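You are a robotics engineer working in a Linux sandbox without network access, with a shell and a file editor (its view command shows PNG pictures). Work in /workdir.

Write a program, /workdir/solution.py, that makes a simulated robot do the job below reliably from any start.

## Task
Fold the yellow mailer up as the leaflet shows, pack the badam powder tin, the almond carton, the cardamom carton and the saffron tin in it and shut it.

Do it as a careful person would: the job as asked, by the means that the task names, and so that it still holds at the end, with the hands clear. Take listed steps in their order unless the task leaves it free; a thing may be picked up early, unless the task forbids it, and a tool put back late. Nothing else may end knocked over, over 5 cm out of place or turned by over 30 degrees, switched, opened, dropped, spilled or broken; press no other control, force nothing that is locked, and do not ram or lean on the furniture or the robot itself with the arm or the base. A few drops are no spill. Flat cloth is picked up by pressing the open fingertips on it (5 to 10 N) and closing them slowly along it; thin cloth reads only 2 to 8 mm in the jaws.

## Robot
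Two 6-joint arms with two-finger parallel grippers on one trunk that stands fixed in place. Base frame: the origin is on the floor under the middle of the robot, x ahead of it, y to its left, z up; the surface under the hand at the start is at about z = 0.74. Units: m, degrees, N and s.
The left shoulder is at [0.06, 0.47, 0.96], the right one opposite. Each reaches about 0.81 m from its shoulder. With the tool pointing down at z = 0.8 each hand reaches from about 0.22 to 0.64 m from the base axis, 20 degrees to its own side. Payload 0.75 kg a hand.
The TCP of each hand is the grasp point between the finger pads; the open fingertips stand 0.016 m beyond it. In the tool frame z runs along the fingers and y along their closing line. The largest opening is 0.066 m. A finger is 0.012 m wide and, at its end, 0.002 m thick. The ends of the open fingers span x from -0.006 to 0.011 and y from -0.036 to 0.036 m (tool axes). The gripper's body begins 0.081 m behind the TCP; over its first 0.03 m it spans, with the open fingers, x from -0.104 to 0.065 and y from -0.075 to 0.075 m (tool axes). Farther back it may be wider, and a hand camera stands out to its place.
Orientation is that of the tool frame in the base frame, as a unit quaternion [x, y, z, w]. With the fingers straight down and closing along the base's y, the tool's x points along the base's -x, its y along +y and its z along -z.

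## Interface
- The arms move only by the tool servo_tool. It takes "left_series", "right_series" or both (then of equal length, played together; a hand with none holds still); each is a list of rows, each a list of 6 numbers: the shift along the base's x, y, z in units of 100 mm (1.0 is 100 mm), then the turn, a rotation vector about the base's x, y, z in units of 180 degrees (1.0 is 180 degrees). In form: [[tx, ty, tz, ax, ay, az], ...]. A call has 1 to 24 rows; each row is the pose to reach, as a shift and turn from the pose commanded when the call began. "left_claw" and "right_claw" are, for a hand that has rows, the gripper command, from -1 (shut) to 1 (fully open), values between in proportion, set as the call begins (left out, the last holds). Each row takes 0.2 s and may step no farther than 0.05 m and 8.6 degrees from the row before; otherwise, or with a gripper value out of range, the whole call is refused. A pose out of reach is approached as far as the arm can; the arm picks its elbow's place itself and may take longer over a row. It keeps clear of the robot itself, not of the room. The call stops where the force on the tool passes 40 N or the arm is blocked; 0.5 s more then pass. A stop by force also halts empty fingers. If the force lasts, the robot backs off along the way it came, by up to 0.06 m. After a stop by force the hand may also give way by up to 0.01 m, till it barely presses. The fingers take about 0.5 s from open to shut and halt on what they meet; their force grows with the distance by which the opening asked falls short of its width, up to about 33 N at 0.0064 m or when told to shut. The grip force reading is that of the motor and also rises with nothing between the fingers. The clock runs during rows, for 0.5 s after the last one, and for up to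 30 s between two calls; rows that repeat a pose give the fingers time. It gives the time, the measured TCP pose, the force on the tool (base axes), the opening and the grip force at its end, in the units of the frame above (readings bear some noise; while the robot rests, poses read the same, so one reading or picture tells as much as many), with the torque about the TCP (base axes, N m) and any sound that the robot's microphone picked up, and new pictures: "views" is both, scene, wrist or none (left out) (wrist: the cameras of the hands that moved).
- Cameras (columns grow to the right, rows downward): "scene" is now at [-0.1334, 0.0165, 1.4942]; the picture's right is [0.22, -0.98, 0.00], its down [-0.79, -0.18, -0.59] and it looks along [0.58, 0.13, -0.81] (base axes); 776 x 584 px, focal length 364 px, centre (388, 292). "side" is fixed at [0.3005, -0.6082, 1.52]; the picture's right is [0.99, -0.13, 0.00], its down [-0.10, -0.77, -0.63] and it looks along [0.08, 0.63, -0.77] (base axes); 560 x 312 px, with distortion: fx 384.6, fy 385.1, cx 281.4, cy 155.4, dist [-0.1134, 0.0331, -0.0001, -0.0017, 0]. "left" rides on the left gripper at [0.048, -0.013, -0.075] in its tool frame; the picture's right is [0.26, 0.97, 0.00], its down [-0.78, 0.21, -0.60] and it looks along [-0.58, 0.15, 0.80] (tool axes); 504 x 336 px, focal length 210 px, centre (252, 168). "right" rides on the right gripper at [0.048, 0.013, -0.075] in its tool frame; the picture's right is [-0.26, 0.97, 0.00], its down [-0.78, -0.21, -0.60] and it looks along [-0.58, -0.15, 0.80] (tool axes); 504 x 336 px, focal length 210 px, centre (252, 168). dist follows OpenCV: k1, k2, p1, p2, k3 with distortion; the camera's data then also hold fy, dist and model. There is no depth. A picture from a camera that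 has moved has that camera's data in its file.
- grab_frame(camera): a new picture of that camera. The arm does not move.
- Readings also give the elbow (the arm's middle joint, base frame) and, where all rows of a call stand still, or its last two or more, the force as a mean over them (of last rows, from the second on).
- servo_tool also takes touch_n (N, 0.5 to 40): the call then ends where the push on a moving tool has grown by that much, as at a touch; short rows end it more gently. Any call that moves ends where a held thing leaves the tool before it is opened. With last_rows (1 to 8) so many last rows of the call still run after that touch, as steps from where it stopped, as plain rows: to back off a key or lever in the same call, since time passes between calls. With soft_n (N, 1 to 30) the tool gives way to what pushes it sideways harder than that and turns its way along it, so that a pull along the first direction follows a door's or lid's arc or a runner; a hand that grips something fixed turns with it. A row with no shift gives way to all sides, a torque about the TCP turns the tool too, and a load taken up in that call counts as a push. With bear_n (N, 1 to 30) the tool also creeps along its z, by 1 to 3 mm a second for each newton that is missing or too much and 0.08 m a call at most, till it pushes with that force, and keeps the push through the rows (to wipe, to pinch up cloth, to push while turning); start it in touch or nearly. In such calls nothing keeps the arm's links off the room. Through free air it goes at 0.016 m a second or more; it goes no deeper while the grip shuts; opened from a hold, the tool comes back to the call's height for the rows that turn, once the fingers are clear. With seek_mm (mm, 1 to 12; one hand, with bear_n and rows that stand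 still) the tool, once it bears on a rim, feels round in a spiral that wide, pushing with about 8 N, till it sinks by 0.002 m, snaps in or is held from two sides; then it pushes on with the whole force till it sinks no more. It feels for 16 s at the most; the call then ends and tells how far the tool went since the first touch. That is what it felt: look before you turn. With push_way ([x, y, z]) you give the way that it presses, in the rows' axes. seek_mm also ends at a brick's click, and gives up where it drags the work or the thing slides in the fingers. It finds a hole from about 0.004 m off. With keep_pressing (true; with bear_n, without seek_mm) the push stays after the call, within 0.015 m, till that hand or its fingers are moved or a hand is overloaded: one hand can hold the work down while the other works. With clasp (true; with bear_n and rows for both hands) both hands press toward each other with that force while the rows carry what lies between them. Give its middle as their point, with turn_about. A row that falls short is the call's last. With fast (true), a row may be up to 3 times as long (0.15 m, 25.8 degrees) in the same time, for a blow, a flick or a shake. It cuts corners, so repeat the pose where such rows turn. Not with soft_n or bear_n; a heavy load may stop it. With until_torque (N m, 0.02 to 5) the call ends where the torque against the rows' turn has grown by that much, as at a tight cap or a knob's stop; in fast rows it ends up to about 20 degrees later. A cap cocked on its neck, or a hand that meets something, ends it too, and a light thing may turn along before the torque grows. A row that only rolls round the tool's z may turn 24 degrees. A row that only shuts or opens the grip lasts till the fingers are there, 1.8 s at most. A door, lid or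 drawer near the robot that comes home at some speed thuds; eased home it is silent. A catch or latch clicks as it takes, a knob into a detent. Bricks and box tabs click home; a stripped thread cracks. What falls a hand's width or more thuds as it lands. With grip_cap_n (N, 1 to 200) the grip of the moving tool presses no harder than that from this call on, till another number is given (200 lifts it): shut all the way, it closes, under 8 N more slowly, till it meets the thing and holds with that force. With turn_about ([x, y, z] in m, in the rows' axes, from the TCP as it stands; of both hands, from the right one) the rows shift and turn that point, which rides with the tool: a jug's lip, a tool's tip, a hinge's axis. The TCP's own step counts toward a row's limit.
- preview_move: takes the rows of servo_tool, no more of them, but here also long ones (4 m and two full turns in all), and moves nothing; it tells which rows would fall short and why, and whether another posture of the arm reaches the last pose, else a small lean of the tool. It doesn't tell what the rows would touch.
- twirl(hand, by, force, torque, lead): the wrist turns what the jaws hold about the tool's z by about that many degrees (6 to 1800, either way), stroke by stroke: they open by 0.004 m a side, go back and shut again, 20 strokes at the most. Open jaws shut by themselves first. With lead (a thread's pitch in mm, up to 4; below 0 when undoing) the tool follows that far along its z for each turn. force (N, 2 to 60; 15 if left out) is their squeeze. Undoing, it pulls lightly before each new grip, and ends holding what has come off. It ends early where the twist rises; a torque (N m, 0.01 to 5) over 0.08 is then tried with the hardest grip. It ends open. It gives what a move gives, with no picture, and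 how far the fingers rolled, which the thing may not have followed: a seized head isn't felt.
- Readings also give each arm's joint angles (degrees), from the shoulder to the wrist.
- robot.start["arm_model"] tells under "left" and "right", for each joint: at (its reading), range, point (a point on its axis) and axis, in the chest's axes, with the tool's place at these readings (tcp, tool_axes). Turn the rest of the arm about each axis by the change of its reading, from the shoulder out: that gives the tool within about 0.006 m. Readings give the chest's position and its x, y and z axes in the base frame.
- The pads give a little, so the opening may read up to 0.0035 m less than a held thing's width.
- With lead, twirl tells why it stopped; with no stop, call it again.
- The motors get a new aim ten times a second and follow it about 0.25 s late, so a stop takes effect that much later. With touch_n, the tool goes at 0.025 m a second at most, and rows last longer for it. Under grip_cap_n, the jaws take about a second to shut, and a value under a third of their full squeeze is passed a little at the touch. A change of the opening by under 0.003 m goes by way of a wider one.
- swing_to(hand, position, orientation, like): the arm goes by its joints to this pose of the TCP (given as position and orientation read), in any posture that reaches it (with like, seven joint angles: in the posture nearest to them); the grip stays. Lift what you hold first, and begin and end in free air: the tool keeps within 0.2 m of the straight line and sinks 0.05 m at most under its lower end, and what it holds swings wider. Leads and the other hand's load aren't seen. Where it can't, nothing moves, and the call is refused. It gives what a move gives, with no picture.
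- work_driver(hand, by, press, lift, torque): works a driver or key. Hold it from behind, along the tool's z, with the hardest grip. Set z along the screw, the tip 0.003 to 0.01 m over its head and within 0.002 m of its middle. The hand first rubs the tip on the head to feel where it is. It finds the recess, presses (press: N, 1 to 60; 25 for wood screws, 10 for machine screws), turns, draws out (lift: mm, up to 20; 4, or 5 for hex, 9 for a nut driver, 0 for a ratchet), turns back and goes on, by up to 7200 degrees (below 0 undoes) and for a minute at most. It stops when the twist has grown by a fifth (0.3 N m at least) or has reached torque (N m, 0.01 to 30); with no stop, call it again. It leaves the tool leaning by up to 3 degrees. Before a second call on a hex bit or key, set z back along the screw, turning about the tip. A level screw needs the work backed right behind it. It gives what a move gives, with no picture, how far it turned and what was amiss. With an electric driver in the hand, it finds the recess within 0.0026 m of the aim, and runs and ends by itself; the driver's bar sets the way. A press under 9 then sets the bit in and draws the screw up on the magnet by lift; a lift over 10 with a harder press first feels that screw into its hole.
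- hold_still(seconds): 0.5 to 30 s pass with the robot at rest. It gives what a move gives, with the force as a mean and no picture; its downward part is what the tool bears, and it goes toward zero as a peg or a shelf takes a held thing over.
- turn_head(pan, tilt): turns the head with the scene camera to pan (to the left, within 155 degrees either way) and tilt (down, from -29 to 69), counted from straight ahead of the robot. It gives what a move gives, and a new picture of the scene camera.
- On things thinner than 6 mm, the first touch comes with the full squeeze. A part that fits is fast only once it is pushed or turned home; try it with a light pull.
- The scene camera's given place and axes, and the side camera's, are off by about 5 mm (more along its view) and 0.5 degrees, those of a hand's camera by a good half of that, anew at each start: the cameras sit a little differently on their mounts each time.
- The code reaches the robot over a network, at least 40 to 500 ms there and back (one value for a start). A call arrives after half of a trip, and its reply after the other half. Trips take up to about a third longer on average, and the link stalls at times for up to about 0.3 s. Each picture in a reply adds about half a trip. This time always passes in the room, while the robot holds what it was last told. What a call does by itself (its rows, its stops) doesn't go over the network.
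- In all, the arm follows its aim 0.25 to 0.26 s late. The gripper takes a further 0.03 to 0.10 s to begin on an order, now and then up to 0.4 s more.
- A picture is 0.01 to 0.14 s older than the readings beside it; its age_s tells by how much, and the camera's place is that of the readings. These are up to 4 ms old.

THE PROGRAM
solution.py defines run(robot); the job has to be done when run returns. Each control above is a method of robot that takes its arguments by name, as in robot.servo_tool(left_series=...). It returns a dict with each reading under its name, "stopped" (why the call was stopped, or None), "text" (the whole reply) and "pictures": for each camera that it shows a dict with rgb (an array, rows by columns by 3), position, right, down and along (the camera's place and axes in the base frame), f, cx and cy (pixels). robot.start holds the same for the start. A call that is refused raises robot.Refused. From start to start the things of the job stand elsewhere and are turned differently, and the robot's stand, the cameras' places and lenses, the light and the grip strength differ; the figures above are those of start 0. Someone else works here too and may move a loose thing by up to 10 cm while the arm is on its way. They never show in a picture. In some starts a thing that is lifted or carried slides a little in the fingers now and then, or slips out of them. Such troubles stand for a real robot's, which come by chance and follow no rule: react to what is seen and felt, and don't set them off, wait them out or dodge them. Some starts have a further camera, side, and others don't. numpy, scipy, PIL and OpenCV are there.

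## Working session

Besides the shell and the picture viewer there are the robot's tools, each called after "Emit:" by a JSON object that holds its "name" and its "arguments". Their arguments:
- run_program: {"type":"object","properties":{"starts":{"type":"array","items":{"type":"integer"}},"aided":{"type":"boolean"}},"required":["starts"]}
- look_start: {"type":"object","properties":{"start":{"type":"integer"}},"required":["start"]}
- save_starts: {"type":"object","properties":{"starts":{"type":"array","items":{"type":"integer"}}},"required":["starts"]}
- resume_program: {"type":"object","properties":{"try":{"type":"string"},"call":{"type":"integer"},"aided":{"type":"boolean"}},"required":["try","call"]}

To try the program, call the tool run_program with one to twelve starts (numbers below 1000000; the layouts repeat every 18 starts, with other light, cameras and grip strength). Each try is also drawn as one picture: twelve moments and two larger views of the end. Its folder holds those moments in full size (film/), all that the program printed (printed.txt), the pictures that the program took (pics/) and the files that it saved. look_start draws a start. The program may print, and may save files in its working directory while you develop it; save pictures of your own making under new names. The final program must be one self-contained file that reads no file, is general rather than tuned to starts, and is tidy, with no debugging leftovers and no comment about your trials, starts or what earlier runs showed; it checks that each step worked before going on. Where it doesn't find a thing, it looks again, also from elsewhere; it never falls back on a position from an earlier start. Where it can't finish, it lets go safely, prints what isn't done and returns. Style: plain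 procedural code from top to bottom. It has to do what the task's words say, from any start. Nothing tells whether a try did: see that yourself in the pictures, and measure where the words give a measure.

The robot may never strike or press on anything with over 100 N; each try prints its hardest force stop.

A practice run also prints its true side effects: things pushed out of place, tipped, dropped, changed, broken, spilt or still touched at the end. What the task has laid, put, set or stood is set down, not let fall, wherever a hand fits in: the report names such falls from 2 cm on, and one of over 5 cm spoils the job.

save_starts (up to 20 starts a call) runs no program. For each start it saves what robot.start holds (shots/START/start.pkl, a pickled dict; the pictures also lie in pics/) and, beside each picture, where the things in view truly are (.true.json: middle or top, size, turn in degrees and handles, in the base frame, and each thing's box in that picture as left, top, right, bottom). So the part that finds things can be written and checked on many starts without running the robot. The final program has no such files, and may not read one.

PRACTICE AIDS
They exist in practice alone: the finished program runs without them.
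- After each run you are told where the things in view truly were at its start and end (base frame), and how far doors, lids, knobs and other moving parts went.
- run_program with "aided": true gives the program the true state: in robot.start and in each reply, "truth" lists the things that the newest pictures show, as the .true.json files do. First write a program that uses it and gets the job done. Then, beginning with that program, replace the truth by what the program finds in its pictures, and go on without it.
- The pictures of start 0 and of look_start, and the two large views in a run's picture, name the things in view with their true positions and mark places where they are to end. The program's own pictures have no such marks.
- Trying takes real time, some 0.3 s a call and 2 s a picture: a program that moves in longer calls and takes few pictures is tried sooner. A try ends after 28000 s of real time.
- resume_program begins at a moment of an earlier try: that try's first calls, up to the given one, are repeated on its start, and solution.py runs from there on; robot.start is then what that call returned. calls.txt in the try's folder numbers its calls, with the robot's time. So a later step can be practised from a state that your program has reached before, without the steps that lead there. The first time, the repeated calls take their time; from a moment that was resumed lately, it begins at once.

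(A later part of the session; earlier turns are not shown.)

```bash
cd /workdir && cat src/a_arm.py src/b_card.py src/h_job.py src/dev.py
```

```text
import re
from contextlib import suppress

import cv2
import numpy as np
from scipy.optimize import least_squares
from scipy.spatial.transform import Rotation

SIDE = {'left': 1, 'right': -1}
OTHER = {'left': 'right', 'right': 'left'}
TABLE = 740.0
UPPER_ARM, FOREARM, HAND = np.array([59.6, 0, 300]), 300.0, 199.8
JOINT_STIFFNESS = np.array([130, 125, 200, 60, 60, 20])
SAG = np.array([[0, 0.0032, 0, 0, 0, 0], [0, 0.00267, 0.00137, 0, 0, 0], [0, 0.184, 0.094, 0.49, 0.27, 0]])
TIP = np.array([2.5, 0, 16])
UP, PUSH = np.eye(7)[[2, 6]]
DOWN = np.diag([-1.0, 1, -1])
arm = {'left': {}, 'right': {}}
now = {}


class Failed(Exception):
    pass


def turn(vector):
    return cv2.Rodrigues(np.radians(np.asarray(vector, float)))[0]


def rx(a):
    return turn([a, 0, 0])


def ry(a):
    return turn([0, a, 0])


def rz(a):
    return turn([0, 0, a])


def turn_vector(R):
    return np.degrees(Rotation.from_matrix(R).as_rotvec())


def wrapped(angle, period=360):
    return (angle + period / 2) % period - period / 2


def forward(hand, q):
    """TCP place and axes at the six joint angles, with each joint's point and axis."""
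    s = SIDE[hand]
    shoulder = np.array([60, 470 * s, 960])
    R0 = rz(-s * q[0])
    R1 = R0 @ ry(q[1])
    R2 = R1 @ ry(q[2] - 90)
    R3 = R2 @ rx(-s * q[3])
    R = R3 @ ry(q[4]) @ rx(-s * q[5]) @ ry(90)
    elbow = shoulder + R1 @ UPPER_ARM
    wrist = elbow + FOREARM * R2[:, 0]
    points = np.array([shoulder, shoulder, elbow, wrist, wrist, wrist])
    axes = np.array([[0, 0, -s], R0[:, 1], R0[:, 1], -s * R2[:, 0], R3[:, 1], -s * R[:, 2]])
    return wrist + HAND * R[:, 2], R, points, axes


def inverse(hand, p, R):
    """Joint angles for a TCP pose, or None beyond the arm's reach."""
    s = SIDE[hand]
    w = p - HAND * R[:, 2] - [60, 470 * s, 960]
    d, upper = np.linalg.norm(w), np.linalg.norm(UPPER_ARM)
    if d > upper + FOREARM - 1:
        return None
    heading = np.degrees(np.arctan2(w[1], w[0]))
    rise = np.degrees(np.arcsin(w[2] / d))
    a = np.degrees(np.arccos((upper ** 2 + d * d - FOREARM ** 2) / (2 * upper * d)))
    b = np.degrees(np.arccos((FOREARM ** 2 + d * d - upper ** 2) / (2 * FOREARM * d)))
    lift = 90 - rise - a - np.degrees(np.arctan2(UPPER_ARM[0], UPPER_ARM[2]))
    rest = (rz(heading) @ ry(b - rise)).T @ R @ ry(-90)
    roll, pitch, spin = Rotation.from_matrix(rest).as_euler('XYX', degrees=True)
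    return np.array([-s * heading, lift, 90 + b - rise - lift, -s * roll, pitch, -s * spin])


def sag_and_friction(hand, q, push=0):
    """Degrees by which each joint gives under the arm's weight and a downward push, and by which it sticks."""
    p, R, points, axes = forward(hand, q)
    levers = np.array([points[2] - points[1], points[3] - points[2], R[:, 2]])
    sag = (np.cross(levers, [0, 0, -1]) @ axes.T * SAG).sum(0)
    give = np.degrees(np.cross(axes, p + R @ TIP - points)[:, 2] / 1000 * push / JOINT_STIFFNESS)
    return sag + give, [0.15, 0.36, 0.37, 0.07, 0.19, 0.17] + np.array([0, 0.55, 0.1, 0.45, 0, 0]) * abs(sag)


def true_tool(hand, q, errors=None):
    """Where the TCP really is at these joint readings."""
    errors = arm[hand]['errors'] if errors is None else errors
    p, R = forward(hand, q + errors[:6])[:2]
    return p + errors[6:9], R


def axes_of(pose):
    """A pose is the fingertips' x, y, z, the lean of the fingers along x and y, the yaw and the downward push."""
    return turn([pose[4], -pose[3], 0]) @ rz(pose[5]) @ DOWN


def joints_for(hand, pose):
    R, errors = axes_of(pose), arm[hand]['errors']
    q = inverse(hand, pose[:3] - R @ TIP - errors[6:9], R)
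    if q is None:
        return None
    q = q - errors[:6]
    return q if max(abs(q[3]), abs(q[5])) < 173 and 3 < q[4] < 125 and q[1] < 70 else None


def read_joints(hand):
    reply = now['reply']
    R = Rotation.from_quat(reply[hand + '_orientation']).as_matrix()
    q = np.delete(reply[hand + '_joint angles'], 2)
    fine = inverse(hand, 1000 * np.array(reply[hand + '_position']), R)
    return fine if fine is not None and abs(fine - q).max() < 0.5 else q


def pose_of(tip, R, near_yaw):
    z = R[:, 2]
    lean = z[:2] / max(np.hypot(*z[:2]), 1e-9) * np.degrees(np.arccos(min(-z[2], 1)))
    level = turn([lean[1], -lean[0], 0]).T @ R @ DOWN
    return np.r_[tip, lean, near_yaw + wrapped(np.degrees(np.arctan2(level[1, 0], level[0, 0])) - near_yaw), 0]


def read_pose(hand):
    p, R = true_tool(hand, read_joints(hand))
    return pose_of(p + R @ TIP, R, arm[hand]['pose'][5])


def opening(hand):
    return 1000 * now['reply'][hand + '_gripper_width']


def holding_command(hand):
    """About what the robot commands to keep an arm where it stopped."""
    q = read_joints(hand)
    arm[hand]['synced'] = False
    return forward(hand, q - sag_and_friction(hand, q)[0])[:2]


def take_over(hand):
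    """Carry on from where the arm is."""
    arm[hand].update(pose=read_pose(hand), q=read_joints(hand), sent=holding_command(hand))


def sync(hand):
    """In free air, command an arm to where it is, so that the pose that rows count from is known again."""
    if not arm[hand]['synced']:
        reply, q = now['reply'], read_joints(hand)
        ask('swing_to', hand=hand, position=reply[hand + '_position'], orientation=reply[hand + '_orientation'], like=reply[hand + '_joint angles'])
        arm[hand].update(sent=forward(hand, q)[:2], synced=True)


def rows_through(paths, step, swing):
    """Commands that take the hands through their waypoints together, with sag and friction made up for."""
    rows = {hand: [] for hand in paths}
    for i in range(1, max(map(len, paths.values()))):
        legs = {hand: path[[min(i - 1, len(path) - 1), min(i, len(path) - 1)]] for hand, path in paths.items()}
        n = max(max(np.linalg.norm((b - a)[:3]) / step, np.linalg.norm((b - a)[3:]) / swing) for a, b in legs.values())
        for hand, (a, b) in legs.items():
            for pose in np.linspace(a, b, int(n) + 2)[1:]:
                q = joints_for(hand, pose)
                if q is None:
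                    raise Failed(f'the {hand} hand cannot reach {pose.round()}')
                last = rows[hand][-1] if rows[hand] else arm[hand]
                play = np.clip(last['play'] + (q - last['q']) / 0.15, -1, 1)
                sag, friction = sag_and_friction(hand, q, pose[6])
                rows[hand].append(dict(pose=pose, q=q, play=play, sent=forward(hand, q - sag + friction * play)[:2]))
                (p0, R0), (p1, R1) = last['sent'], rows[hand][-1]['sent']
                if np.linalg.norm(p1 - p0) > 49 or np.linalg.norm(turn_vector(R1 @ R0.T)) > 8.4:
                    return rows_through(paths, 0.8 * step, 0.8 * swing)
    return rows


def series(hand, rows):
    p0, R0 = arm[hand]['sent']
    return [np.r_[(row['sent'][0] - p0) / 100, turn_vector(row['sent'][1] @ R0.T) / 180].tolist() for row in rows]


def move(paths, step=30, swing=6, dwell=0, grip=None, squeeze=200, views=None):
    """Take the hands through their waypoints; grip maps a hand to its opening in mm."""
    rows = rows_through({hand: np.vstack([arm[hand]['pose'], path]) for hand, path in paths.items()}, step, swing)
    rows = {hand: mine + mine[-1:] * dwell for hand, mine in rows.items()}
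    done, count = 0, len(next(iter(rows.values())))
    while done < count:
        end = min(done + 24, count)
        call = dict(views=views) if views and end == count else {}
        for hand in rows:
            call[hand + '_series'] = series(hand, rows[hand][done:end])
            if grip and hand in grip:
                call.update({hand + '_claw': float(np.clip(grip[hand] / 33 - 1, -1, 1)), 'grip_cap_n': squeeze})
        reply = ask('servo_tool', **call)
        for hand in rows:
            arm[hand].update(rows[hand][end - 1])
        released = re.search(r'row (\d+).*left the tool', reply['stopped'] or '')
        if released:
            end = done + max(int(released[1]) - 2, 0)
            for hand in SIDE:
                rows.setdefault(hand, [{key: arm[hand][key] for key in ('pose', 'q', 'play', 'sent')}] * count)
                arm[hand]['sent'] = holding_command(hand)
        elif reply['stopped'] or any('out of reach' in key for key in reply):
            for hand in SIDE if reply['stopped'] else rows:
                take_over(hand)
            raise Failed(reply['stopped'] or 'a pose was out of reach')
        done = end


def ask(control, **arguments):
    try:
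        reply = getattr(now['robot'], control)(**arguments)
    except now['robot'].Refused as refusal:
        raise Failed(str(refusal))
    if 'clock' in reply:
        now['reply'] = reply
    now['pictures'].update(reply.get('pictures') or {})
    now['clicks'] += str(reply.get('heard')).count('click')
    return reply


def begin(robot):
    now.update({'robot': robot, 'reply': robot.start, 'clicks': 0, 'pictures': {}, 'gains': {}, 'head error': np.zeros(6)})
    for hand in SIDE:
        arm[hand].update(errors=np.zeros(15), play=np.zeros(6), pose=np.zeros(7))
        take_over(hand)
        sync(hand)


def turned(hand, pose):
    """The hand's present pose with the yaw of the given one."""
    return np.r_[arm[hand]['pose'][:5], pose[5], 0]


def press(poses, force=10):
    """Hold the card down with shut fingers."""
    move({hand: [turned(hand, pose), drawn_back(pose, 45) + 35 * UP, pose + 10 * UP] for hand, pose in poses.items()}, grip=dict.fromkeys(poses, 0))
    move({hand: [pose, pose + force * PUSH] for hand, pose in poses.items()}, step=4, swing=2.5)


def rise(hands, height, **options):
    poses = {hand: arm[hand]['pose'] * (1 - PUSH) for hand in hands}
    move({hand: [pose, pose + UP * max(TABLE + height - pose[2], 0)] for hand, pose in poses.items()}, **options)
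    for hand in hands:
        sync(hand)


def drawn_back(pose, distance):
    return pose - np.r_[distance * axes_of(pose)[:, 2], 0, 0, 0, 0]


def let_go(hand, distance=70, width=50):
    pose = arm[hand]['pose'] * (1 - PUSH)
    if arm[hand]['pose'][6]:
        move({hand: pose})
    move({hand: pose}, grip={hand: width})
    move({hand: drawn_back(pose, distance)})


def panel_table():
    """Each panel's parent, a point of its crease, the way it extends from there, and its outline on the flat blank."""
    def both_halves(half):
        return half + [(u, -v) for u, v in half[::-1]]

    ear = [(70, 104.8), (70, 166.2), (111, 166.2), (124, 142.5), (126.7, 104.8)]
    tabbed = [(-62.8, 178.1), (-60, 238.3), (-47, 238.3), (-46, 241), (-24, 241), (-23, 238.3)]
    panels = {
        'base': (None, (0, 0), (1, 0), both_halves([(-66.5, 108.2), (66.5, 108.2)])),
        'front wall': ('base', (-66.5, 0), (-1, 0), both_halves([(-119, 3), (-123, 8), (-129, 11), (-129, 104.8), (-66.5, 104.8)])),
        'back wall': ('base', (66.5, 0), (1, 0), both_halves([(66.5, 104.8), (129.1, 104.8)])),
        'lid': ('back wall', (129.1, 0), (1, 0), both_halves([(129.1, 96.8), (259.1, 96.8)])),
        'tuck flap': ('lid', (259.1, 0), (1, 0), both_halves([(259.1, 92), (295, 92), (305, 89.2), (312.2, 82), (315, 72)]))}
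    for side, s in SIDE.items():
        for name, parent, outline in (
                ('front ear', 'front wall', [(-u, v) for u, v in ear[::-1]]),
                ('back ear', 'back wall', ear),
                ('lid wing', 'lid', [(132, 96.8), (133.3, 105), (141, 117.7), (160, 134.3), (186, 150), (233.5, 150), (252, 96.8)]),
                ('outer wall', 'base', [(-66.5, 108.2), (-66.5, 171.3), (66.5, 171.3), (66.5, 108.2)]),
                ('wall top', side + ' outer wall', [(-62.8, 171.3), (-62.8, 178.1), (62.8, 178.1), (62.8, 171.3)]),
                ('inner wall', side + ' wall top', tabbed + [(-u, v) for u, v in tabbed[::-1]])):
            panels[f'{side} {name}'] = (parent, (0, s * outline[0][1]), (0, s), [(u, s * v) for u, v in outline[::s]])
    return panels


def rim_of(outline):
    """Points along an outline's longer edges, each on the lower face, on the upper face and a step further along."""
    corners, rim = np.c_[outline, np.zeros(len(outline))], []
    for a, b in zip(corners, np.roll(corners, -1, 0)):
        length = np.linalg.norm(b - a)
        n = int(length / 5) if length > 7.2 else 0
        rim += [a + (i + 0.5) / n * (b - a) + [[0, 0, 0], [0, 0, CARD], (b - a) / length] for i in range(n)]
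    return np.array(rim)


CARD = 2.8
PANELS = panel_table()
RIMS = {name: rim_of(panel[3]) for name, panel in PANELS.items()}
CUT_EDGES = {name: rim[(rim[:, 0, :2] - PANELS[name][1]) @ PANELS[name][2] > 1] for name, rim in RIMS.items() if name.endswith(('ear', 'wing', 'flap', 'front wall', 'inner wall'))}
FACES = {name: np.array([[(u, v, w) for u, v in panel[3]] for w in (0, CARD)]) for name, panel in PANELS.items()}
box = dict.fromkeys(['x', 'y', 'yaw', *PANELS], 0.0)
locked = set()


def at(u, v, w, lean_u=0, lean_v=0, yaw=0):
    """A pose given in the mailer's frame: u runs from the base's middle toward the lid, v to the left, w up."""
    R = rz(box['yaw'])
    return np.r_[R @ [u, v, w] + [box['x'], box['y'], TABLE], R[:2, :2] @ [lean_u, lean_v], yaw + box['yaw'], 0]


def on(hand, u, v, w, lean_u=0, lean_v=0, yaw=0):
    """A pose in the mailer's frame as written for the left side, mirrored for the right."""
    s = SIDE[hand]
    return at(u, s * v, w, lean_u, s * lean_v, s * yaw)


def in_box(point):
    return (point[..., :3] - [box['x'], box['y'], TABLE]) @ rz(box['yaw'])


def panel_frames(state):
    """The turn and shift that take each panel from the flat blank to its place, given the mailer's place and folds."""
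    frames = {'base': (rz(state.get('yaw', 0)), np.array([state['x'], state['y'], TABLE]) if 'x' in state else np.zeros(3))}
    for name, (parent, crease, outward, outline) in list(PANELS.items())[1:]:
        R, t = frames[parent]
        bent = R @ turn(state.get(name, 0) * np.array([outward[1], -outward[0], 0]))
        frames[name] = bent, t + (R - bent) @ [*crease, CARD / 2]
    return frames


def placed(points, state):
    frames = panel_frames(state)
    return {name: mine @ frames[name][0].T + frames[name][1] for name, mine in points.items()}


def spot(name, point, angles):
    return placed({name: np.asarray(point)}, angles)[name]


def recover():
    """Let go and draw both hands clear."""
    for hand in SIDE:
        for back, up in ((0, 0), (40, 0), (0, 120)):
            pose = drawn_back(arm[hand]['pose'] * (1 - PUSH), back)
            with suppress(Failed):
                move({hand: pose + UP * max(TABLE + up - pose[2], 0)}, step=12, grip={hand: min(opening(hand) + 14, 66)} if back == up else None)
    rise(SIDE, 120)


def achieve(what, action, observe, done, tries=3):
    for attempt in range(tries):
        if done():
            return
        mark(what)
        try:
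            action()
        except Failed as trouble:
            say(str(trouble)[:70])
            recover()
        observe()
    if not done():
        raise Failed(what)


def slide_to(goal):
    def within(*limits):
        return (abs(np.array([box[key] for key in PLACE]) - goal) < limits).all()

    slide = slide_by_front_wall if box['front wall'] > 60 else slide_blank
    with suppress(Failed):
        achieve(f'slide {goal[0]}', lambda: slide(goal), look, lambda: within(9, 8, 2.5))
    achieve(f'slide {goal[0]}', lambda: slide(goal), look, lambda: within(14, 12, 5))


def lock_side(hand):
    roll_side(hand)
    look(side_angles(hand, 90, 90, 90))
    if box[hand + ' outer wall'] < 80:
        raise Failed(f'the {hand} wall sprang open')
    press_wall(hand)
    square = dict.fromkeys([*side_angles(hand, 90, 90, 90), hand + ' front ear', hand + ' back ear'], 90) | {'front wall': 86, 'back wall': 86}
    box.update(square)
    locked.update(square)


def fold(action, expected, least):
    name = next(iter(expected))
    achieve(name, action, lambda: look(expected), lambda: box[name] > least)


def prepare():
    survey()
    box.update(zip(PLACE, NEAR))
    if not find_mailer(view_of('scene'), range(-180, 180, 3)):
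        raise Failed('the mailer was not found')
    now['head error'] = fit_camera(view_of('scene'), (4, 3), np.repeat([0.2, 2], 3))[0]
    anchor()
    calibrate()
    survey()
    for name in GOODS:
        achieve('aside ' + name, lambda: put_aside(name), survey, lambda: not in_the_way(name), 4)


def fold_walls():
    slide_to(NEAR)
    fold(lambda: curl_ear('right', 'back'), {'right back ear': 12}, 4)
    fold(lambda: swing_by_ear('right', 'back', (10, -10, 5, 32, -12, -90), 30, ((20, 40), (40, 32), (60, 20), (80, 5), (102, -9))), {'back wall': 46, 'right back ear': 6}, 30)
    slide_to(FAR)
    fold(lambda: curl_ear('left', 'front'), {'left front ear': 12}, 4)
    fold(lambda: swing_by_ear('left', 'front', (-30, -20, 4, 0, 25, 90), 8, ((18, 42), (38, 44))), {'front wall': 17, 'left front ear': 21}, 8)
    fold(fold_front_wall, {'front wall': 86, 'left front ear': -10, 'right front ear': -14}, 74)
    slide_to(MIDWAY)
    fold(fold_back_wall, {'back wall': 86, 'right back ear': -2, 'left back ear': -5}, 70)
    slide_to(FAR)


def fold_sides():
    for hand in ('right', 'left'):
        for end in ('front', 'back'):
            fold(lambda: fold_ear(hand, end), {f'{hand} {end} ear': 81}, 60)
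    for hand in SIDE:
        fold(lambda: raise_side(hand), side_angles(hand, 43, 9, 2), 25)
        achieve(f'{hand} wall', lambda: lock_side(hand), look, lambda: hand + ' outer wall' in locked)


def pack_goods():
    for name in GOODS:
        achieve('pack ' + name, lambda: (survey(), pack(name)), look_inside, lambda: name in packed, 4)
    goods()


def shut():
    look()
    fold(crease_flap, {'tuck flap': 67}, 55)
    achieve('lid', lambda: (tuck_wings(), shut_lid()), look_at_lid, lambda: box['lid'] > 86)


def look_at_lid():
    cameras = three_views()
    box.update({'back wall': 89, 'tuck flap': 80, 'left lid wing': 85, 'right lid wing': 85})
    for reaches in ((16, 10, 6), (6, 4, 3)):
        box['lid'] = max(range(91, -4, -3), key=lambda angle: coverage(cameras, dict(box, lid=angle)) + angle / 2)
        fit_mailer(cameras, reaches)
    for name in ('lid', 'tuck flap', 'left lid wing', 'right lid wing'):
        box[name] = max(range(91, -4, -2), key=lambda angle: coverage(cameras, {**box, name: angle}) + angle / 2)
    print('lid', [box[name] for name in ('lid', 'tuck flap', 'left lid wing', 'right lid wing')])
    seen(0)


import pickle,glob,copy,time,traceback
np.set_printoptions(precision=1,suppress=True,linewidth=200)
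LOG=[];TRUTH={};N=[0];_ask=ask;TAG=['']
def note(r):
    for t in r.get('truth') or []: TRUTH[t['name'].replace('yellow mailer ','')]=dict(t,n=N[0])
def snap(): return copy.deepcopy(dict(arm=arm,now={k:v for k,v in now.items() if k not in('robot','reply','pictures')},box=box,places=places,locked=locked,packed=packed))
def ask(control,**a):
    if LOG and LOG[-1]['n']==N[0]: LOG[-1].setdefault('after',snap())
    r=_ask(control,**a);N[0]+=1;note(r)
    for k in r:
        if not k.startswith(('left_','right_','chest','head','clock','stopped','text','pictures','truth','arm_model','stops so','taken')) and 'joints allow' not in k: print(N[0],k,r[k])
    if r.get('stopped'): print(N[0],'STOP',r['stopped'][:90])
    LOG.append(dict(n=N[0],state=snap(),tag=TAG[0],r={k:v for k,v in r.items() if k!='arm_model'}))
    return r
def mark(t):
    TAG[0]=t;print('MARK',N[0],t)
    if LOG: LOG[-1]['state']=snap()
def restore(robot,run,n):
    L=pickle.load(open(f'/workdir/runs/{run}/log.pkl','rb'))
    for l in L:
        if l['n']<=n: N[0]=l['n'];note(l['r']);LOG.append(dict(l,r={k:v for k,v in l['r'].items() if k!='pictures'}));st=l.get('after',l['state'])
    LOG[-1].pop('after',None)
    arm.update(copy.deepcopy(st['arm']));now.update(copy.deepcopy(st['now']),robot=robot,reply=robot.start);box.update(copy.deepcopy(st['box']));places.update(st.get('places',{}));now['pictures']={};locked.update(st.get('locked',()));packed.update(st.get('packed',()))
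    for h in SIDE: arm[h].setdefault('synced',True)
    now.setdefault('clicks',0)
def tbox():
    A=[0];t=TRUTH['yellow mailer'];Bq=[complex(*t['centre'][:2])*1000]
    for n,uv in {'left outer wall':108.2j,'right outer wall':-108.2j,'back wall':66.5,'front wall':-66.5}.items():
        if n in TRUTH and TRUTH[n]['n']==t['n']: A.append(uv);Bq.append(complex(*TRUTH[n]['pivot'][:2])*1000)
    A=np.array(A);Bq=np.array(Bq);r=((Bq-Bq.mean())*np.conj(A-A.mean())).sum()+3000*np.exp(1j*np.radians((t['yaw']+180)%180-90));r/=abs(r);c=Bq.mean()-r*A.mean()
    return np.array([c.real,c.imag,np.degrees(np.angle(r))])
def ang(n): return TRUTH[n]['now']
LAST={}
def angles(tag=''):
    t=TRUTH['yellow mailer'];cur={''.join(w[0] for w in n.split()):t['now'] for n,t in sorted(TRUTH.items()) if 'now' in t}
    cur.update(x=t['centre'][0]*1000,y=t['centre'][1]*1000,z=t['centre'][2]*1000-741,yaw=t['yaw']+90,tilt=t['tilt'])
    ch={k:v for k,v in cur.items() if abs(v-LAST.get(k,0))>1.5};LAST.update(ch)
    print(N[0],tag,' '.join('%s:%.0f'%kv for kv in ch.items()),end=' ')
def angles_old(tag=''):
    t=TRUTH['yellow mailer']
    print(' ',N[0],tag,'box',*[round(v*1000) for v in t['centre']],round(t['yaw']+90),t['tilt'],' '.join(''.join(w[0] for w in n.split())+':%.0f'%t['now']+('?' if t['n']!=N[0] else '') for n,t in sorted(TRUTH.items()) if abs(t.get('now',0))>1.9))
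def show(h,tag=''):
    r=now['reply'];print('|',h[0],'off',*(in_box(read_pose(h))-in_box(arm[h]['pose'])).round().astype(int),'F%.0f'%np.linalg.norm(r[h+'_wrist_force']),'w%.1f'%opening(h),end=' ')
def run(robot):
    import sys
    out=sys.stdout;sys.stdout=open('out.txt','w')
    try: main(robot)
    except Failed as e: print('ERR',e)
    except Exception: print(traceback.format_exc()[-600:])
    finally:
        sys.stdout.close();sys.stdout=out
        LOG[-1].setdefault('after',snap());pickle.dump(LOG,open('log.pkl','wb'))
def mine(p):
    t,b=now['frame'];return np.r_[rz(b[2]-t[2])[:2,:2]@(p[:2]-t[:2])+b[:2],p[2]+b[2]-t[2]]
def anchor(): now['frame']=tbox(),np.array([box[k] for k in PLACE])
def seen(q):
    bad=['%s %.0f/%.0f'%(''.join(w[0] for w in n.split()),box[n],ang(n)) for n in PANELS if n in TRUTH and TRUTH[n]['n']==N[0] and abs(box[n]-ang(n))>4]
    say('LOOK q%.2f e%s %s;'%(q,np.array([box[k] for k in PLACE])-mine(tbox()),','.join(bad)))
def sighted(name,place):
    e=None
    if place is not None and name in TRUTH: e=place-mine(np.array(find(name)));e[2]=wrapped(e[2],180)*('cart' in name)
    print(N[0],name[:4],e,'c%.2f %.2f %.2f t%.2f'%now['match'])


def say(tag,*hands):
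    angles(tag)
    if LOG: LOG[-1]['state']=snap()
    for h in hands: show(h)
    print()
def peek(): ask('grab_frame',camera='scene')
def tab(h):
    o,t,i=[np.radians(ang(h+n)) for n in(' outer wall',' wall top',' inner wall')]
    return 'tab v%.1f z%.1f g%.0f'%(108.2+63.1*np.cos(o)+6.8*np.cos(o+t)+64.1*np.cos(o+t+i),1.4+63.1*np.sin(o)+6.8*np.sin(o+t)+64.1*np.sin(o+t+i),now['reply'][h+'_gripper_force'])
def find(name):
    t=TRUTH[name];return t['centre'][0]*1000,t['centre'][1]*1000,t['yaw']
def goods():
    print(*['%s %s y%.0f t%s'%(n[:3],in_box(np.array(TRUTH[n]['centre'])*1000).round(),wrapped(TRUTH[n]['yaw']-box['yaw'],180),TRUTH[n]['tilt']) for n in GOODS])
```

```bash
cd /workdir && cat src/c_see.py src/g_lid.py
```

```text
ERROR_SPREAD = np.array([1.2, 0.5, 0.5, 3.5, 3.5, 3.5, 16, 12, 2, 3, 3, 4, 0.3, 0.3, 0.3])
TABLE_COLOUR = np.array([65, 88, 80])
PLACE = ['x', 'y', 'yaw']
NEAR, MIDWAY, FAR = (338, 0, 0), (360, 0, 0), (435, 0, 0)
HEAD_TILT = 54


def shifted(camera, change):
    return dict(camera, p=camera['p'] + change[:3], R=turn(change[3:]) @ camera['R'])


def mounted(camera, errors):
    p, R = true_tool(camera['name'], camera['q'], errors)
    return dict(camera, p=p + R @ (camera['mount'][0] + errors[9:12]), R=R @ turn(errors[12:]) @ camera['mount'][1])


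def project(camera, points):
    d = (points - camera['p']) @ camera['R']
    return d[..., :2] / np.maximum(d[..., 2:], 5) * camera['f'] + camera['centre']


def sample(image, pixels):
    pixels = np.asarray(pixels, np.float32)
    return cv2.remap(image, pixels[..., 0], pixels[..., 1], cv2.INTER_LINEAR)


def level_grid(x, y, height):
    return np.dstack(np.meshgrid(x, y, TABLE + height, indexing='ij'))


def view_of(name):
    """The newest picture of a camera, its colours balanced on the table, with the camera's corrected place."""
    picture = now['pictures'][name]
    camera = dict(name=name, f=picture['f'], centre=np.array([picture['cx'], picture['cy']]) - 0.5,
                  p=1000 * np.array(picture['position']), R=np.array([picture['right'], picture['down'], picture['along']]).T)
    if name in SIDE:
        q = read_joints(name)
        p, R = forward(name, q)[:2]
        camera = mounted(dict(camera, q=q, mount=((camera['p'] - p) @ R, R.T @ camera['R'])), arm[name]['errors'])
    else:
        camera = shifted(camera, now['head error'])
    rgb = picture['rgb'].astype(np.float32)
    if name not in now['gains']:
        seen = sample(rgb[:180] if name in SIDE else rgb, project(camera, level_grid(np.arange(220, 660, 8), np.arange(-390, 290, 8), 0)))
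        table = seen[(seen[..., 1] > 1.05 * seen[..., 0]) & (seen[..., 2] > 0.7 * seen[..., 1]) & (seen[..., 1] > 40)]
        if len(table) > 200:
            now['gains'][name] = np.float32(TABLE_COLOUR / np.median(table, 0))
    rgb *= now['gains'].get(name, 1)
    (r, g, b), light = cv2.split(rgb), rgb.sum(2) + 20
    yellow = cv2.GaussianBlur((np.minimum(r, 2.5 * g - 1.1 * r) - b) / light, (0, 0), 0.7)
    green = cv2.GaussianBlur((g - r) / light, (0, 0), 1)
    bare = (yellow < 0.1) & ((green > 0.04) | (light > 270))
    return dict(camera, rgb=rgb, green=green, warm=r - b, card=np.float32(yellow > 0.2) - bare)


def silhouette(camera, state, shrink=1):
    mask = np.zeros(camera['card'][::shrink, ::shrink].shape, np.uint8)
    for corners in placed(FACES, state).values():
        pixels = np.int32(16 / shrink * project(camera, corners.reshape(-1, 3)))
        cv2.fillConvexPoly(mask, cv2.convexHull(pixels), 1, shift=4)
    return mask


def normals(rim):
    across = (rim[:, 2] - rim[:, 0])[:, ::-1] * [1, -1]
    return across / (np.linalg.norm(across, axis=1, keepdims=True) + 1e-9)


def match_edges(camera, state, reach):
    """Points of the mailer's outline by panel, where its edge is seen near each, and the outline's normals there."""
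    pixels = project(camera, np.vstack(list(placed(RIMS, state).values())))
    mask = np.float32(silhouette(camera, state))
    normal = normals(pixels)
    across = ((pixels[:, 1] - pixels[:, 0]) * normal).sum(1)
    beside = sample(mask, pixels[:, :2].mean(1)[:, None] + (normal * (abs(across)[:, None] / 2 + 2.5))[:, None] * [[-1], [1]])
    outward = np.round(beside[:, 0] - beside[:, 1])
    normal *= outward[:, None]
    outer = np.arange(len(pixels)), np.int32(across * outward > 0)
    k = np.arange(-reach - 3, reach + 3.1, 0.5)
    line = pixels[outer][:, None] + normal[:, None] * k[:, None]
    card, level = sample(camera['card'], line), sample(camera['warm'], line)
    fall = level[:, 4:-8] - level[:, 8:-4]
    score = fall * (card[:, :-12] > 0.5) * (card[:, 12:] < -0.5)
    weight = np.maximum(fall, 0) ** 2 * (abs(np.arange(fall.shape[1]) - score.argmax(1)[:, None]) <= 4)
    found = pixels[outer] + normal * ((weight * k[6:-6]).sum(1) / (weight.sum(1) + 1e-9))[:, None]
    good = score.max(1) > 4
    flat, owner = np.vstack(list(RIMS.values()))[outer], np.repeat(list(RIMS), [len(rim) for rim in RIMS.values()])
    return {name: flat[good & (owner == name)] for name in RIMS}, found[good], normal[good]


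def edge_misfit(camera, state, matches):
    points, found, normal = matches
    return ((project(camera, np.vstack(list(placed(points, state).values()))) - found) * normal).sum(1)


def fit_camera(camera, reaches, stiffness):
    """The shift and turn of a camera that put the mailer's outline on the edges seen, and how well they do."""
    change = np.zeros(6)
    for reach in reaches:
        matches = match_edges(shifted(camera, change), box, reach)
        hold = np.maximum(stiffness, np.repeat([reach / 10 if reach > 10 else 0, 0], 3))
        fit = least_squares(lambda x: np.r_[edge_misfit(shifted(camera, x), box, matches), x * hold], change, loss='cauchy', f_scale=reach / 6)
        change = fit.x
    return change, fit.jac.T @ fit.jac, abs(fit.fun[:-6]) < 0.7


def fit_arm(hand, sightings):
    """The joint offsets, shift of the arm and error of the camera's mount that explain the sightings."""
    def misfit(errors):
        parts = [errors / ERROR_SPREAD]
        for seen, weight in sightings:
            model = mounted(seen, errors)
            parts.append(weight @ np.r_[model['p'] - seen['p'], turn_vector(model['R'] @ seen['R'].T)])
        return np.concatenate(parts)

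    arm[hand]['errors'] = least_squares(misfit, arm[hand]['errors'], loss='soft_l1', x_scale=ERROR_SPREAD).x


def fit_mailer(cameras, reaches=(8, 5, 3, 3), folds=()):
    """Fit the mailer's place and these folds to its outline; gives the share of the outline that is explained."""
    names = PLACE + list(folds)
    first = np.array([box[name] for name in names])
    hold = np.r_[0.01, 0.01, 0.01, np.full(len(folds), 0.3)]

    def misfit(values):
        state = dict(box, **dict(zip(names, values)))
        return np.concatenate([(values - first) * hold] + [edge_misfit(camera, state, mine) for camera, mine in zip(cameras, matches)])

    for reach in reaches:
        matches = [match_edges(camera, box, reach) for camera in cameras]
        fit = least_squares(misfit, [box[name] for name in names], loss='cauchy', f_scale=reach / 5, max_nfev=8)
        box.update(zip(names, fit.x))
    return (abs(fit.fun[len(names):]) < 1).sum() / max(len(fit.fun) - len(names), 80)


def scan_fold(cameras, name, reach):
    for changes in (np.arange(-reach, reach + 1, 3), (-1, 0, 1)):
        box[name] += max(changes, key=lambda change: agreement(cameras, {**box, name: box[name] + change}) - 0.05 * abs(change))


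def blank_lies_still():
    camera, before = view_of('scene'), dict(box)
    if fit_mailer([camera]) > 0.6 and max(abs(box[key] - before[key]) for key in PLACE) < 1.5:
        box.update(before)
    elif not find_mailer(camera, before['yaw'] + np.arange(-45, 46, 3)):
        box.update(before)
    return box == before


def calibrate():
    """Learn each arm's true geometry from how its camera sees the flat blank."""
    stations = [(350, 200, 110, 0, 0, -90), (350, 150, 70, 0, 0, -45), (300, 125, 70, 0, 0, 0), (350, 140, 70, 25, 10, 0), (400, 120, 70, 0, 0, 70),
                (400, 110, 60, -20, -35, 0), (440, 110, 70, -12, -45, -90), (480, 130, 70, -20, -20, -90), (440, 140, 70, 0, 0, -135),
                (420, 120, 70, 0, -15, -180), (340, 150, 60, 20, 5, -90)]
    sightings = {hand: [] for hand in SIDE}
    for x, y, height, lean_x, lean_y, yaw in stations:
        move({hand: [x, s * y + box['y'] / 2, TABLE + height, lean_x, s * lean_y, s * yaw, 0] for hand, s in SIDE.items()}, dwell=1, views='both')
        for hand in SIDE if blank_lies_still() else ():
            camera = view_of(hand)
            change, information, close = fit_camera(camera, (40, 30, 20, 12, 8, 5, 4, 4), 0.05)
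            if close.sum() > 40 and close.mean() > 0.6:
                spread = np.linalg.inv(information) + np.diag(np.repeat([0.3, 0.05], 3) ** 2)
                sightings[hand].append((shifted(camera, change), np.linalg.cholesky(np.linalg.inv(spread)).T))
                fit_arm(hand, sightings[hand])


def looking(hand):
    return on(hand, -10, 215, 140, 0, -14, -90)


def three_views():
    move({hand: [np.r_[looking(hand)[:5], arm[hand]['pose'][5], 0], looking(hand)] for hand in SIDE}, dwell=1, views='both', grip=dict.fromkeys(SIDE, 66))
    return [view_of(name) for name in ('scene', *SIDE)]


def look(expected=None):
    """Measure the mailer's place and folds with all three cameras; the folds expected to have changed are searched widely."""
    measure(three_views(), expected or {})
    seen(now['quality'])


def coverage(cameras, state):
    """How well the pictures show card where this state has card."""
    return sum(camera['card'][::2, ::2][silhouette(camera, state, 2) > 0].sum() for camera in cameras)


def darkness(camera, state, edges):
    """How much darker than the card beside them these cut edges look, where they are in sight against card."""
    pixels = project(camera, edges)
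    line = pixels[:, :2].mean(1)[:, None] + normals(pixels)[:, None] * [[-3], [0], [3]]
    red, on_card = np.log(sample(camera['rgb'], line)[..., 0] + 20), (sample(camera['card'], line)[:, ::2] > 0.5).all(1)
    return np.minimum(red.max(1) - red[:, 1], 0.4)[on_card & in_sight(camera, state, edges[:, :2].mean(1))]


def loose(name):
    """Whether a fold is worth measuring: not locked, not too narrow and not hidden inside."""
    parent = PANELS[name][0]
    hidden = parent.endswith(('lid', 'top')) and box[parent] > 72
    return not (name in locked or name.endswith('top') or hidden)


def measure(cameras, expected):
    before = dict(box)
    box.update(expected)
    if fit_mailer(cameras[:1], (16, 8, 4)) < 0.5 and not find_mailer(cameras[0], before['yaw'] + np.arange(-45, 46, 3)):
        box.update({key: before[key] for key in PLACE})
    fit_mailer(cameras, (10, 5))
    stages = [{name: before[name] + share * (angle - before[name]) for name, angle in expected.items()} for share in np.linspace(0, 1.2, 37)]
    box.update(max(stages, key=lambda stage: agreement(cameras, {**box, **stage})))
    for name in filter(loose, expected):
        scan_fold(cameras, name, 39)
    now['quality'] = fit_mailer(cameras, (10, 6, 4, 3), [name for name in PANELS if box[name] and loose(name)])
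    for name, panel in PANELS.items():
        if name.endswith('ear') and box[panel[0]] > 60 and loose(name):
            scan_fold(cameras, name, 15)


def find_mailer(camera, yaws):
    """Search the table for the mailer's shape, as it is folded now."""
    x, y = np.arange(100, 660, 4), np.arange(-560, 560, 4)
    card, around = sample(camera['card'], project(camera, level_grid(x, y, CARD))), np.arange(-336, 337, 4)
    best, guess = 0, dict(box)
    for yaw in yaws:
        shape = sample(np.float32(silhouette(camera, dict(guess, yaw=yaw))), project(camera, level_grid(around + guess['x'], around + guess['y'], CARD)))
        score = cv2.filter2D(card, -1, shape / shape.sum(), borderType=cv2.BORDER_CONSTANT)
        if score.max() > best:
            best, (i, j) = score.max(), np.unravel_index(score.argmax(), score.shape)
            box.update(x=x[i], y=y[j], yaw=yaw)
    return fit_mailer([camera]) > 0.6


def in_sight(camera, state, points):
    """Which of these points no panel hides from the camera."""
    seen = np.ones(len(points), bool)
    for name, (R, t) in panel_frames(state).items():
        eye, mine, corners = (camera['p'] - t) @ R - [0, 0, CARD / 2], (points - t) @ R - [0, 0, CARD / 2], FACES[name][0, :, :2]
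        through = (mine + (eye - mine) * mine[:, 2:] / (mine[:, 2:] - eye[2] + 1e-9))[:, :2]
        seen &= ~((mine[:, 2] * np.sign(eye[2]) < -2) & ((through > corners.min(0)) & (through < corners.max(0))).all(1))
    return seen


def agreement(cameras, state):
    edges = np.vstack(list(placed(CUT_EDGES, state).values()))
    return 0.015 * coverage(cameras, state) + sum((darkness(camera, state, edges) - 0.1).sum() for camera in cameras)


def by_flap(angle):
    return holding('tuck flap', (285, 64), {'back wall': 87, 'tuck flap': angle}, 57, 90 - 0.9 * angle)


def by_wing(hand, lid, angle):
    wing, s = hand + ' lid wing', SIDE[hand]
    return holding(wing, (213, 138 * s), {'back wall': 87, 'lid': lid, wing: angle}, -51 * s, s * (angle - 90))


def astride_crease(lid, flap, down_flap):
    """The pose of open fingers with the near tip this far down the tuck flap and the far tip on the lid."""
    angles = {'back wall': 88, 'lid': lid, 'tuck flap': flap}
    near = spot('tuck flap', np.array([259 + down_flap, 35, 0]), angles)
    line = spot('lid', np.linspace([180, 35, 0], [259, 35, 0], 200), angles)
    far = line[abs(np.linalg.norm(line - near, axis=1) - 58).argmin()]
    return at(*(near + far) / 2, np.degrees(np.arcsin((far - near)[2] / 58)), np.interp(lid, [42, 60], [-20, -5]), -90)


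def on_wall_top(hand, u, v):
    return on(hand, u, v, 66, 6, -42, 0)


def crease_flap():
    press({'right': on_wall_top('right', -8, 101)}, 12)
    move({'left': [turned('left', by_flap(0)), drawn_back(by_flap(0), 130), drawn_back(by_flap(0), 50)]}, grip={'left': 50})
    pinch({'left': by_flap(0)}, 'tuck flap')
    move({'left': [by_flap(angle) for angle in np.linspace(0, 122, 9)]}, step=10, swing=5)
    say('folded', 'left', 'right')
    ask('hold_still', seconds=10)
    move({'left': [by_flap(angle) for angle in np.linspace(122, 66, 4)]}, step=10, swing=5)
    let_go('left', 80, 30)
    rise(['right'], 150)
    say('rest')


def tuck_wings():
    first = {hand: by_wing(hand, 0, 0) for hand in SIDE}
    move({hand: [on(hand, 0, 230, 200, 0, -30, -90), drawn_back(first[hand], 60)] for hand in SIDE}, grip=dict.fromkeys(SIDE, 40))
    pinch(first, 'lid wing')
    move({hand: [by_wing(hand, 0, angle) for angle in np.linspace(0, 92, 8)] for hand in SIDE}, step=8, swing=4)
    move({hand: [by_wing(hand, lid, 92) for lid in np.linspace(0, 43, 6)] for hand in SIDE}, step=8, swing=4)
    say('swung', *SIDE)


def leave_wing(hand):
    pose = arm[hand]['pose']
    move({hand: pose}, grip={hand: 16})
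    move({hand: [drawn_back(pose, 35), on(hand, -60, 170, 140, 55, -5, -20)]}, step=15)


def shut_lid():
    leave_wing('left')
    first = astride_crease(43, 68, 35)
    move({'left': [on('left', -20, 170, 220, 0, -20, -90), first + 55 * UP, first + 15 * UP]}, grip={'left': 58})
    move({'left': first + 2 * PUSH}, step=4)
    say('on lid', 'left')
    leave_wing('right')
    say('off', 'left')
    move({'right': on('right', -20, 215, 130, 5, -5, 0)})
    press({'right': on_wall_top('right', 22, 107)}, 14)
    say('held', 'right')
    for step in ((48, 85, 38), (53, 110, 40), (62, 116, 40), (73, 112, 38), (81, 94, 19), (87, 60, 9)):
        move({'left': astride_crease(*step) + 4 * PUSH}, step=5, swing=3)
        say(step, 'left')
    rise(['left'], 110, grip={'left': 58})
    say('up')
    press({'left': at(-45, 0, 66, 0, -25, -90)}, 12)
    say('down', 'left')
    ask('hold_still', seconds=15)
    rise(SIDE, 150)
```

```bash
cd /workdir && for s in 109 110 117; do echo == $s; sed -n '/MARK.*front wall/,$p' runs/073_start$s/out.txt | cut -c1-150 | awk 'NR>3' | head -48; done | head -100
```

```text
== 109
137 LOOK q0.94 e[-0.7 -0.  -0.1] ; fw:16 lfe:22 y:0 yaw:0 
MARK 137 front wall
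141 under x:432 y:2 | l off -2 -1 0 F15 w24.7 
142 90 fw:79 | l off -7 -1 -8 F18 w25.5 
144 over fw:144 lfe:-19 rfe:-18 x:435 | l off -8 -8 5 F26 w25.8 
147 front fw:87 lfe:-7 rfe:-13 
148 LOOK q0.89 e[-0.4 -0.   0. ] ;  
MARK 148 slide 360
152 front wall  | r off -1 -1 -1 F13 w2.5 
153 slid x:357 y:-3 z:3 tilt:2 | r off 0 0 1 F14 w2.5 
159 LOOK q0.93 e[-0.3 -0.3 -0.2] ; z:0 tilt:0 
MARK 159 back wall
165 right lid wing  | r off 0 -1 0 F16 w1.9 
167 over lbe:-5 l:4 rlw:-3 x:354 | r off 3 -1 5 F14 w3.1 
172 back lbe:-8 l:2 rbe:-2 rlw:-0 
174 LOOK q0.90 e[ 0.5 -0.2 -0.4] lbe -3/-8;  
MARK 174 slide 435
178 front wall bw:84 | r off -1 0 -1 F10 w2.3 
179 slid x:429 | r off -2 0 -1 F14 w2.3 
185 LOOK q0.90 e[ 0.3 -0.5  0.2] lbe -4/-8; x:431 
MARK 185 right front ear
188 held fw:83 
191 front rfe:45 | r off -2 0 -1 F14 w0.0 
192 front rfe:141 | r off -1 -2 -1 F15 w0.0 
197 LOOK q0.91 e[ 0.7 -0.6  0.4] lbe -4/-8; fw:78 rfe:83 
MARK 197 right back ear
200 held bw:80 
203 back rbe:39 | r off 3 -1 2 F17 w0.3 
204 back rbe:131 | r off 0 -1 -1 F14 w0.3 
209 LOOK q0.92 e[ 0.5 -0.   0.2] ; bw:77 rbe:78 
MARK 209 left front ear
212 held y:-1 
215 front fw:81 lfe:47 | l off -1 -1 0 F13 w0.0 
216 front lfe:140 | l off 1 1 0 F12 w0.0 
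221 LOOK q0.91 e[ 0.4 -0.   0.2] ; fw:78 lfe:83 
MARK 221 left back ear
224 held  
227 back bw:80 lbe:40 | l off 3 1 1 F15 w0.0 
228 back lbe:131 | l off -1 0 0 F12 w0.0 
233 LOOK q0.88 e[ 0.  -0.2  0.3] ; bw:78 lbe:78 
MARK 233 left outer wall
237 front wall  | r off -1 0 -2 F10 w2.4 
239 tilted fw:75 row:3 z:16 tilt:6 | r off 0 0 -1 F15 w2.4 
241 under fw:79 liw:3 low:7 lwt:4 row:1 z:1 tilt:0 | l off 5 -3 6 F14 w46.6 | r off -1 -1 -2 F16 w2.4 
244 lifted lbe:106 lfe:108 liw:13 low:94 lwt:26 x:433 | l off 4 3 1 F16 w48.4 | r off 0 0 -2 F15 w2.4 
251 LOOK q0.91 e[-0.3 -0.6 -0.1] ; lbe:78 lfe:83 liw:1 low:45 lwt:9 
MARK 251 left wall
255 front wall  | r off -1 0 1 F13 w2.4 
== 110
129 LOOK q0.93 e[-0.6  0.5 -0.2] ; fw:16 lfe:22 
MARK 129 front wall
133 under  | l off -3 0 -1 F15 w24.8 
134 90 fw:82 | l off -6 -1 -7 F14 w25.4 
136 over fw:146 lfe:-24 rfe:-23 x:437 | l off -8 -5 5 F26 w25.7 
139 front fw:88 lfe:-10 rfe:-15 
140 LOOK q0.90 e[-0.4  0.6  0.1] ;  
MARK 140 slide 360
144 front wall  | r off 1 1 0 F9 w2.6 
145 slid x:363 y:6 z:2 | r off 2 0 0 F15 w2.6 
151 LOOK q0.89 e[-0.1  0.3  0.1] ; x:361 z:0 
MARK 151 back wall
157 right lid wing  | r off 0 1 -1 F8 w1.9 
159 over lbe:-5 l:3 rlw:-4 x:357 y:4 | r off 3 0 6 F10 w2.9 
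164 back rbe:-2 rlw:-2 
166 LOOK q0.85 e[ 0.1 -0.2  0.4] ;  
MARK 166 slide 435
170 front wall bw:83 | r off -1 0 0 F13 w2.4 
171 slid x:435 y:6 | r off 0 -1 -1 F14 w2.4 
177 LOOK q0.86 e[-0.2  0.5  0. ] ;  
MARK 177 right front ear
180 held fw:82 
183 front rfe:45 | r off -1 0 -2 F13 w0.2 
184 front rfe:139 | r off 3 -1 0 F15 w0.2 
189 LOOK q0.88 e[0.2 0.6 0.2] ; fw:79 rfe:83 
MARK 189 right back ear
192 held bw:81 
195 back rbe:40 y:4 | r off 3 -1 0 F17 w0.0 
196 back rbe:128 | r off -2 -1 0 F14 w0.0 
201 LOOK q0.91 e[-0.2  0.6  0.2] ; bw:77 rbe:77 
MARK 201 left front ear
204 held  
207 front fw:82 lfe:45 | l off -3 -1 0 F14 w0.1 
208 front lfe:140 | l off 3 -1 -1 F13 w0.1 
213 LOOK q0.90 e[0.5 0.8 0.5] ; fw:78 lfe:84 
MARK 213 left back ear
216 held  
219 back bw:79 lbe:41 | l off 2 0 0 F17 w0.0 
220 back lbe:131 | l off 1 1 0 F14 w0.0 
225 LOOK q0.92 e[0.2 0.  0.1] ; bw:76 lbe:78 
MARK 225 left outer wall
229 front wall  | r off 0 1 -1 F12 w2.3 
231 tilted fw:75 row:3 z:15 tilt:6 | r off -1 1 -2 F16 w2.3 
233 under fw:78 liw:2 low:5 lwt:2 row:1 z:1 tilt:0 | l off 1 -1 1 F10 w47.6 | r off -1 0 -2 F15 w2.3 
236 lifted lbe:106 lfe:110 liw:13 low:94 lwt:23 x:437 | l off 3 4 2 F15 w48.2 | r off -1 0 -2 F15 w2.3 
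243 LOOK q0.91 e[0.1 0.1 0.4] liw -7/1; lbe:78 lfe:84 liw:1 low:45 lwt:8 x:435 
MARK 243 left wall
247 front wall  | r off -1 1 -1 F8 w2.8 
== 117
116 LOOK q0.93 e[-0.7  0.2 -0.3] ; fw:17 lfe:22 
```

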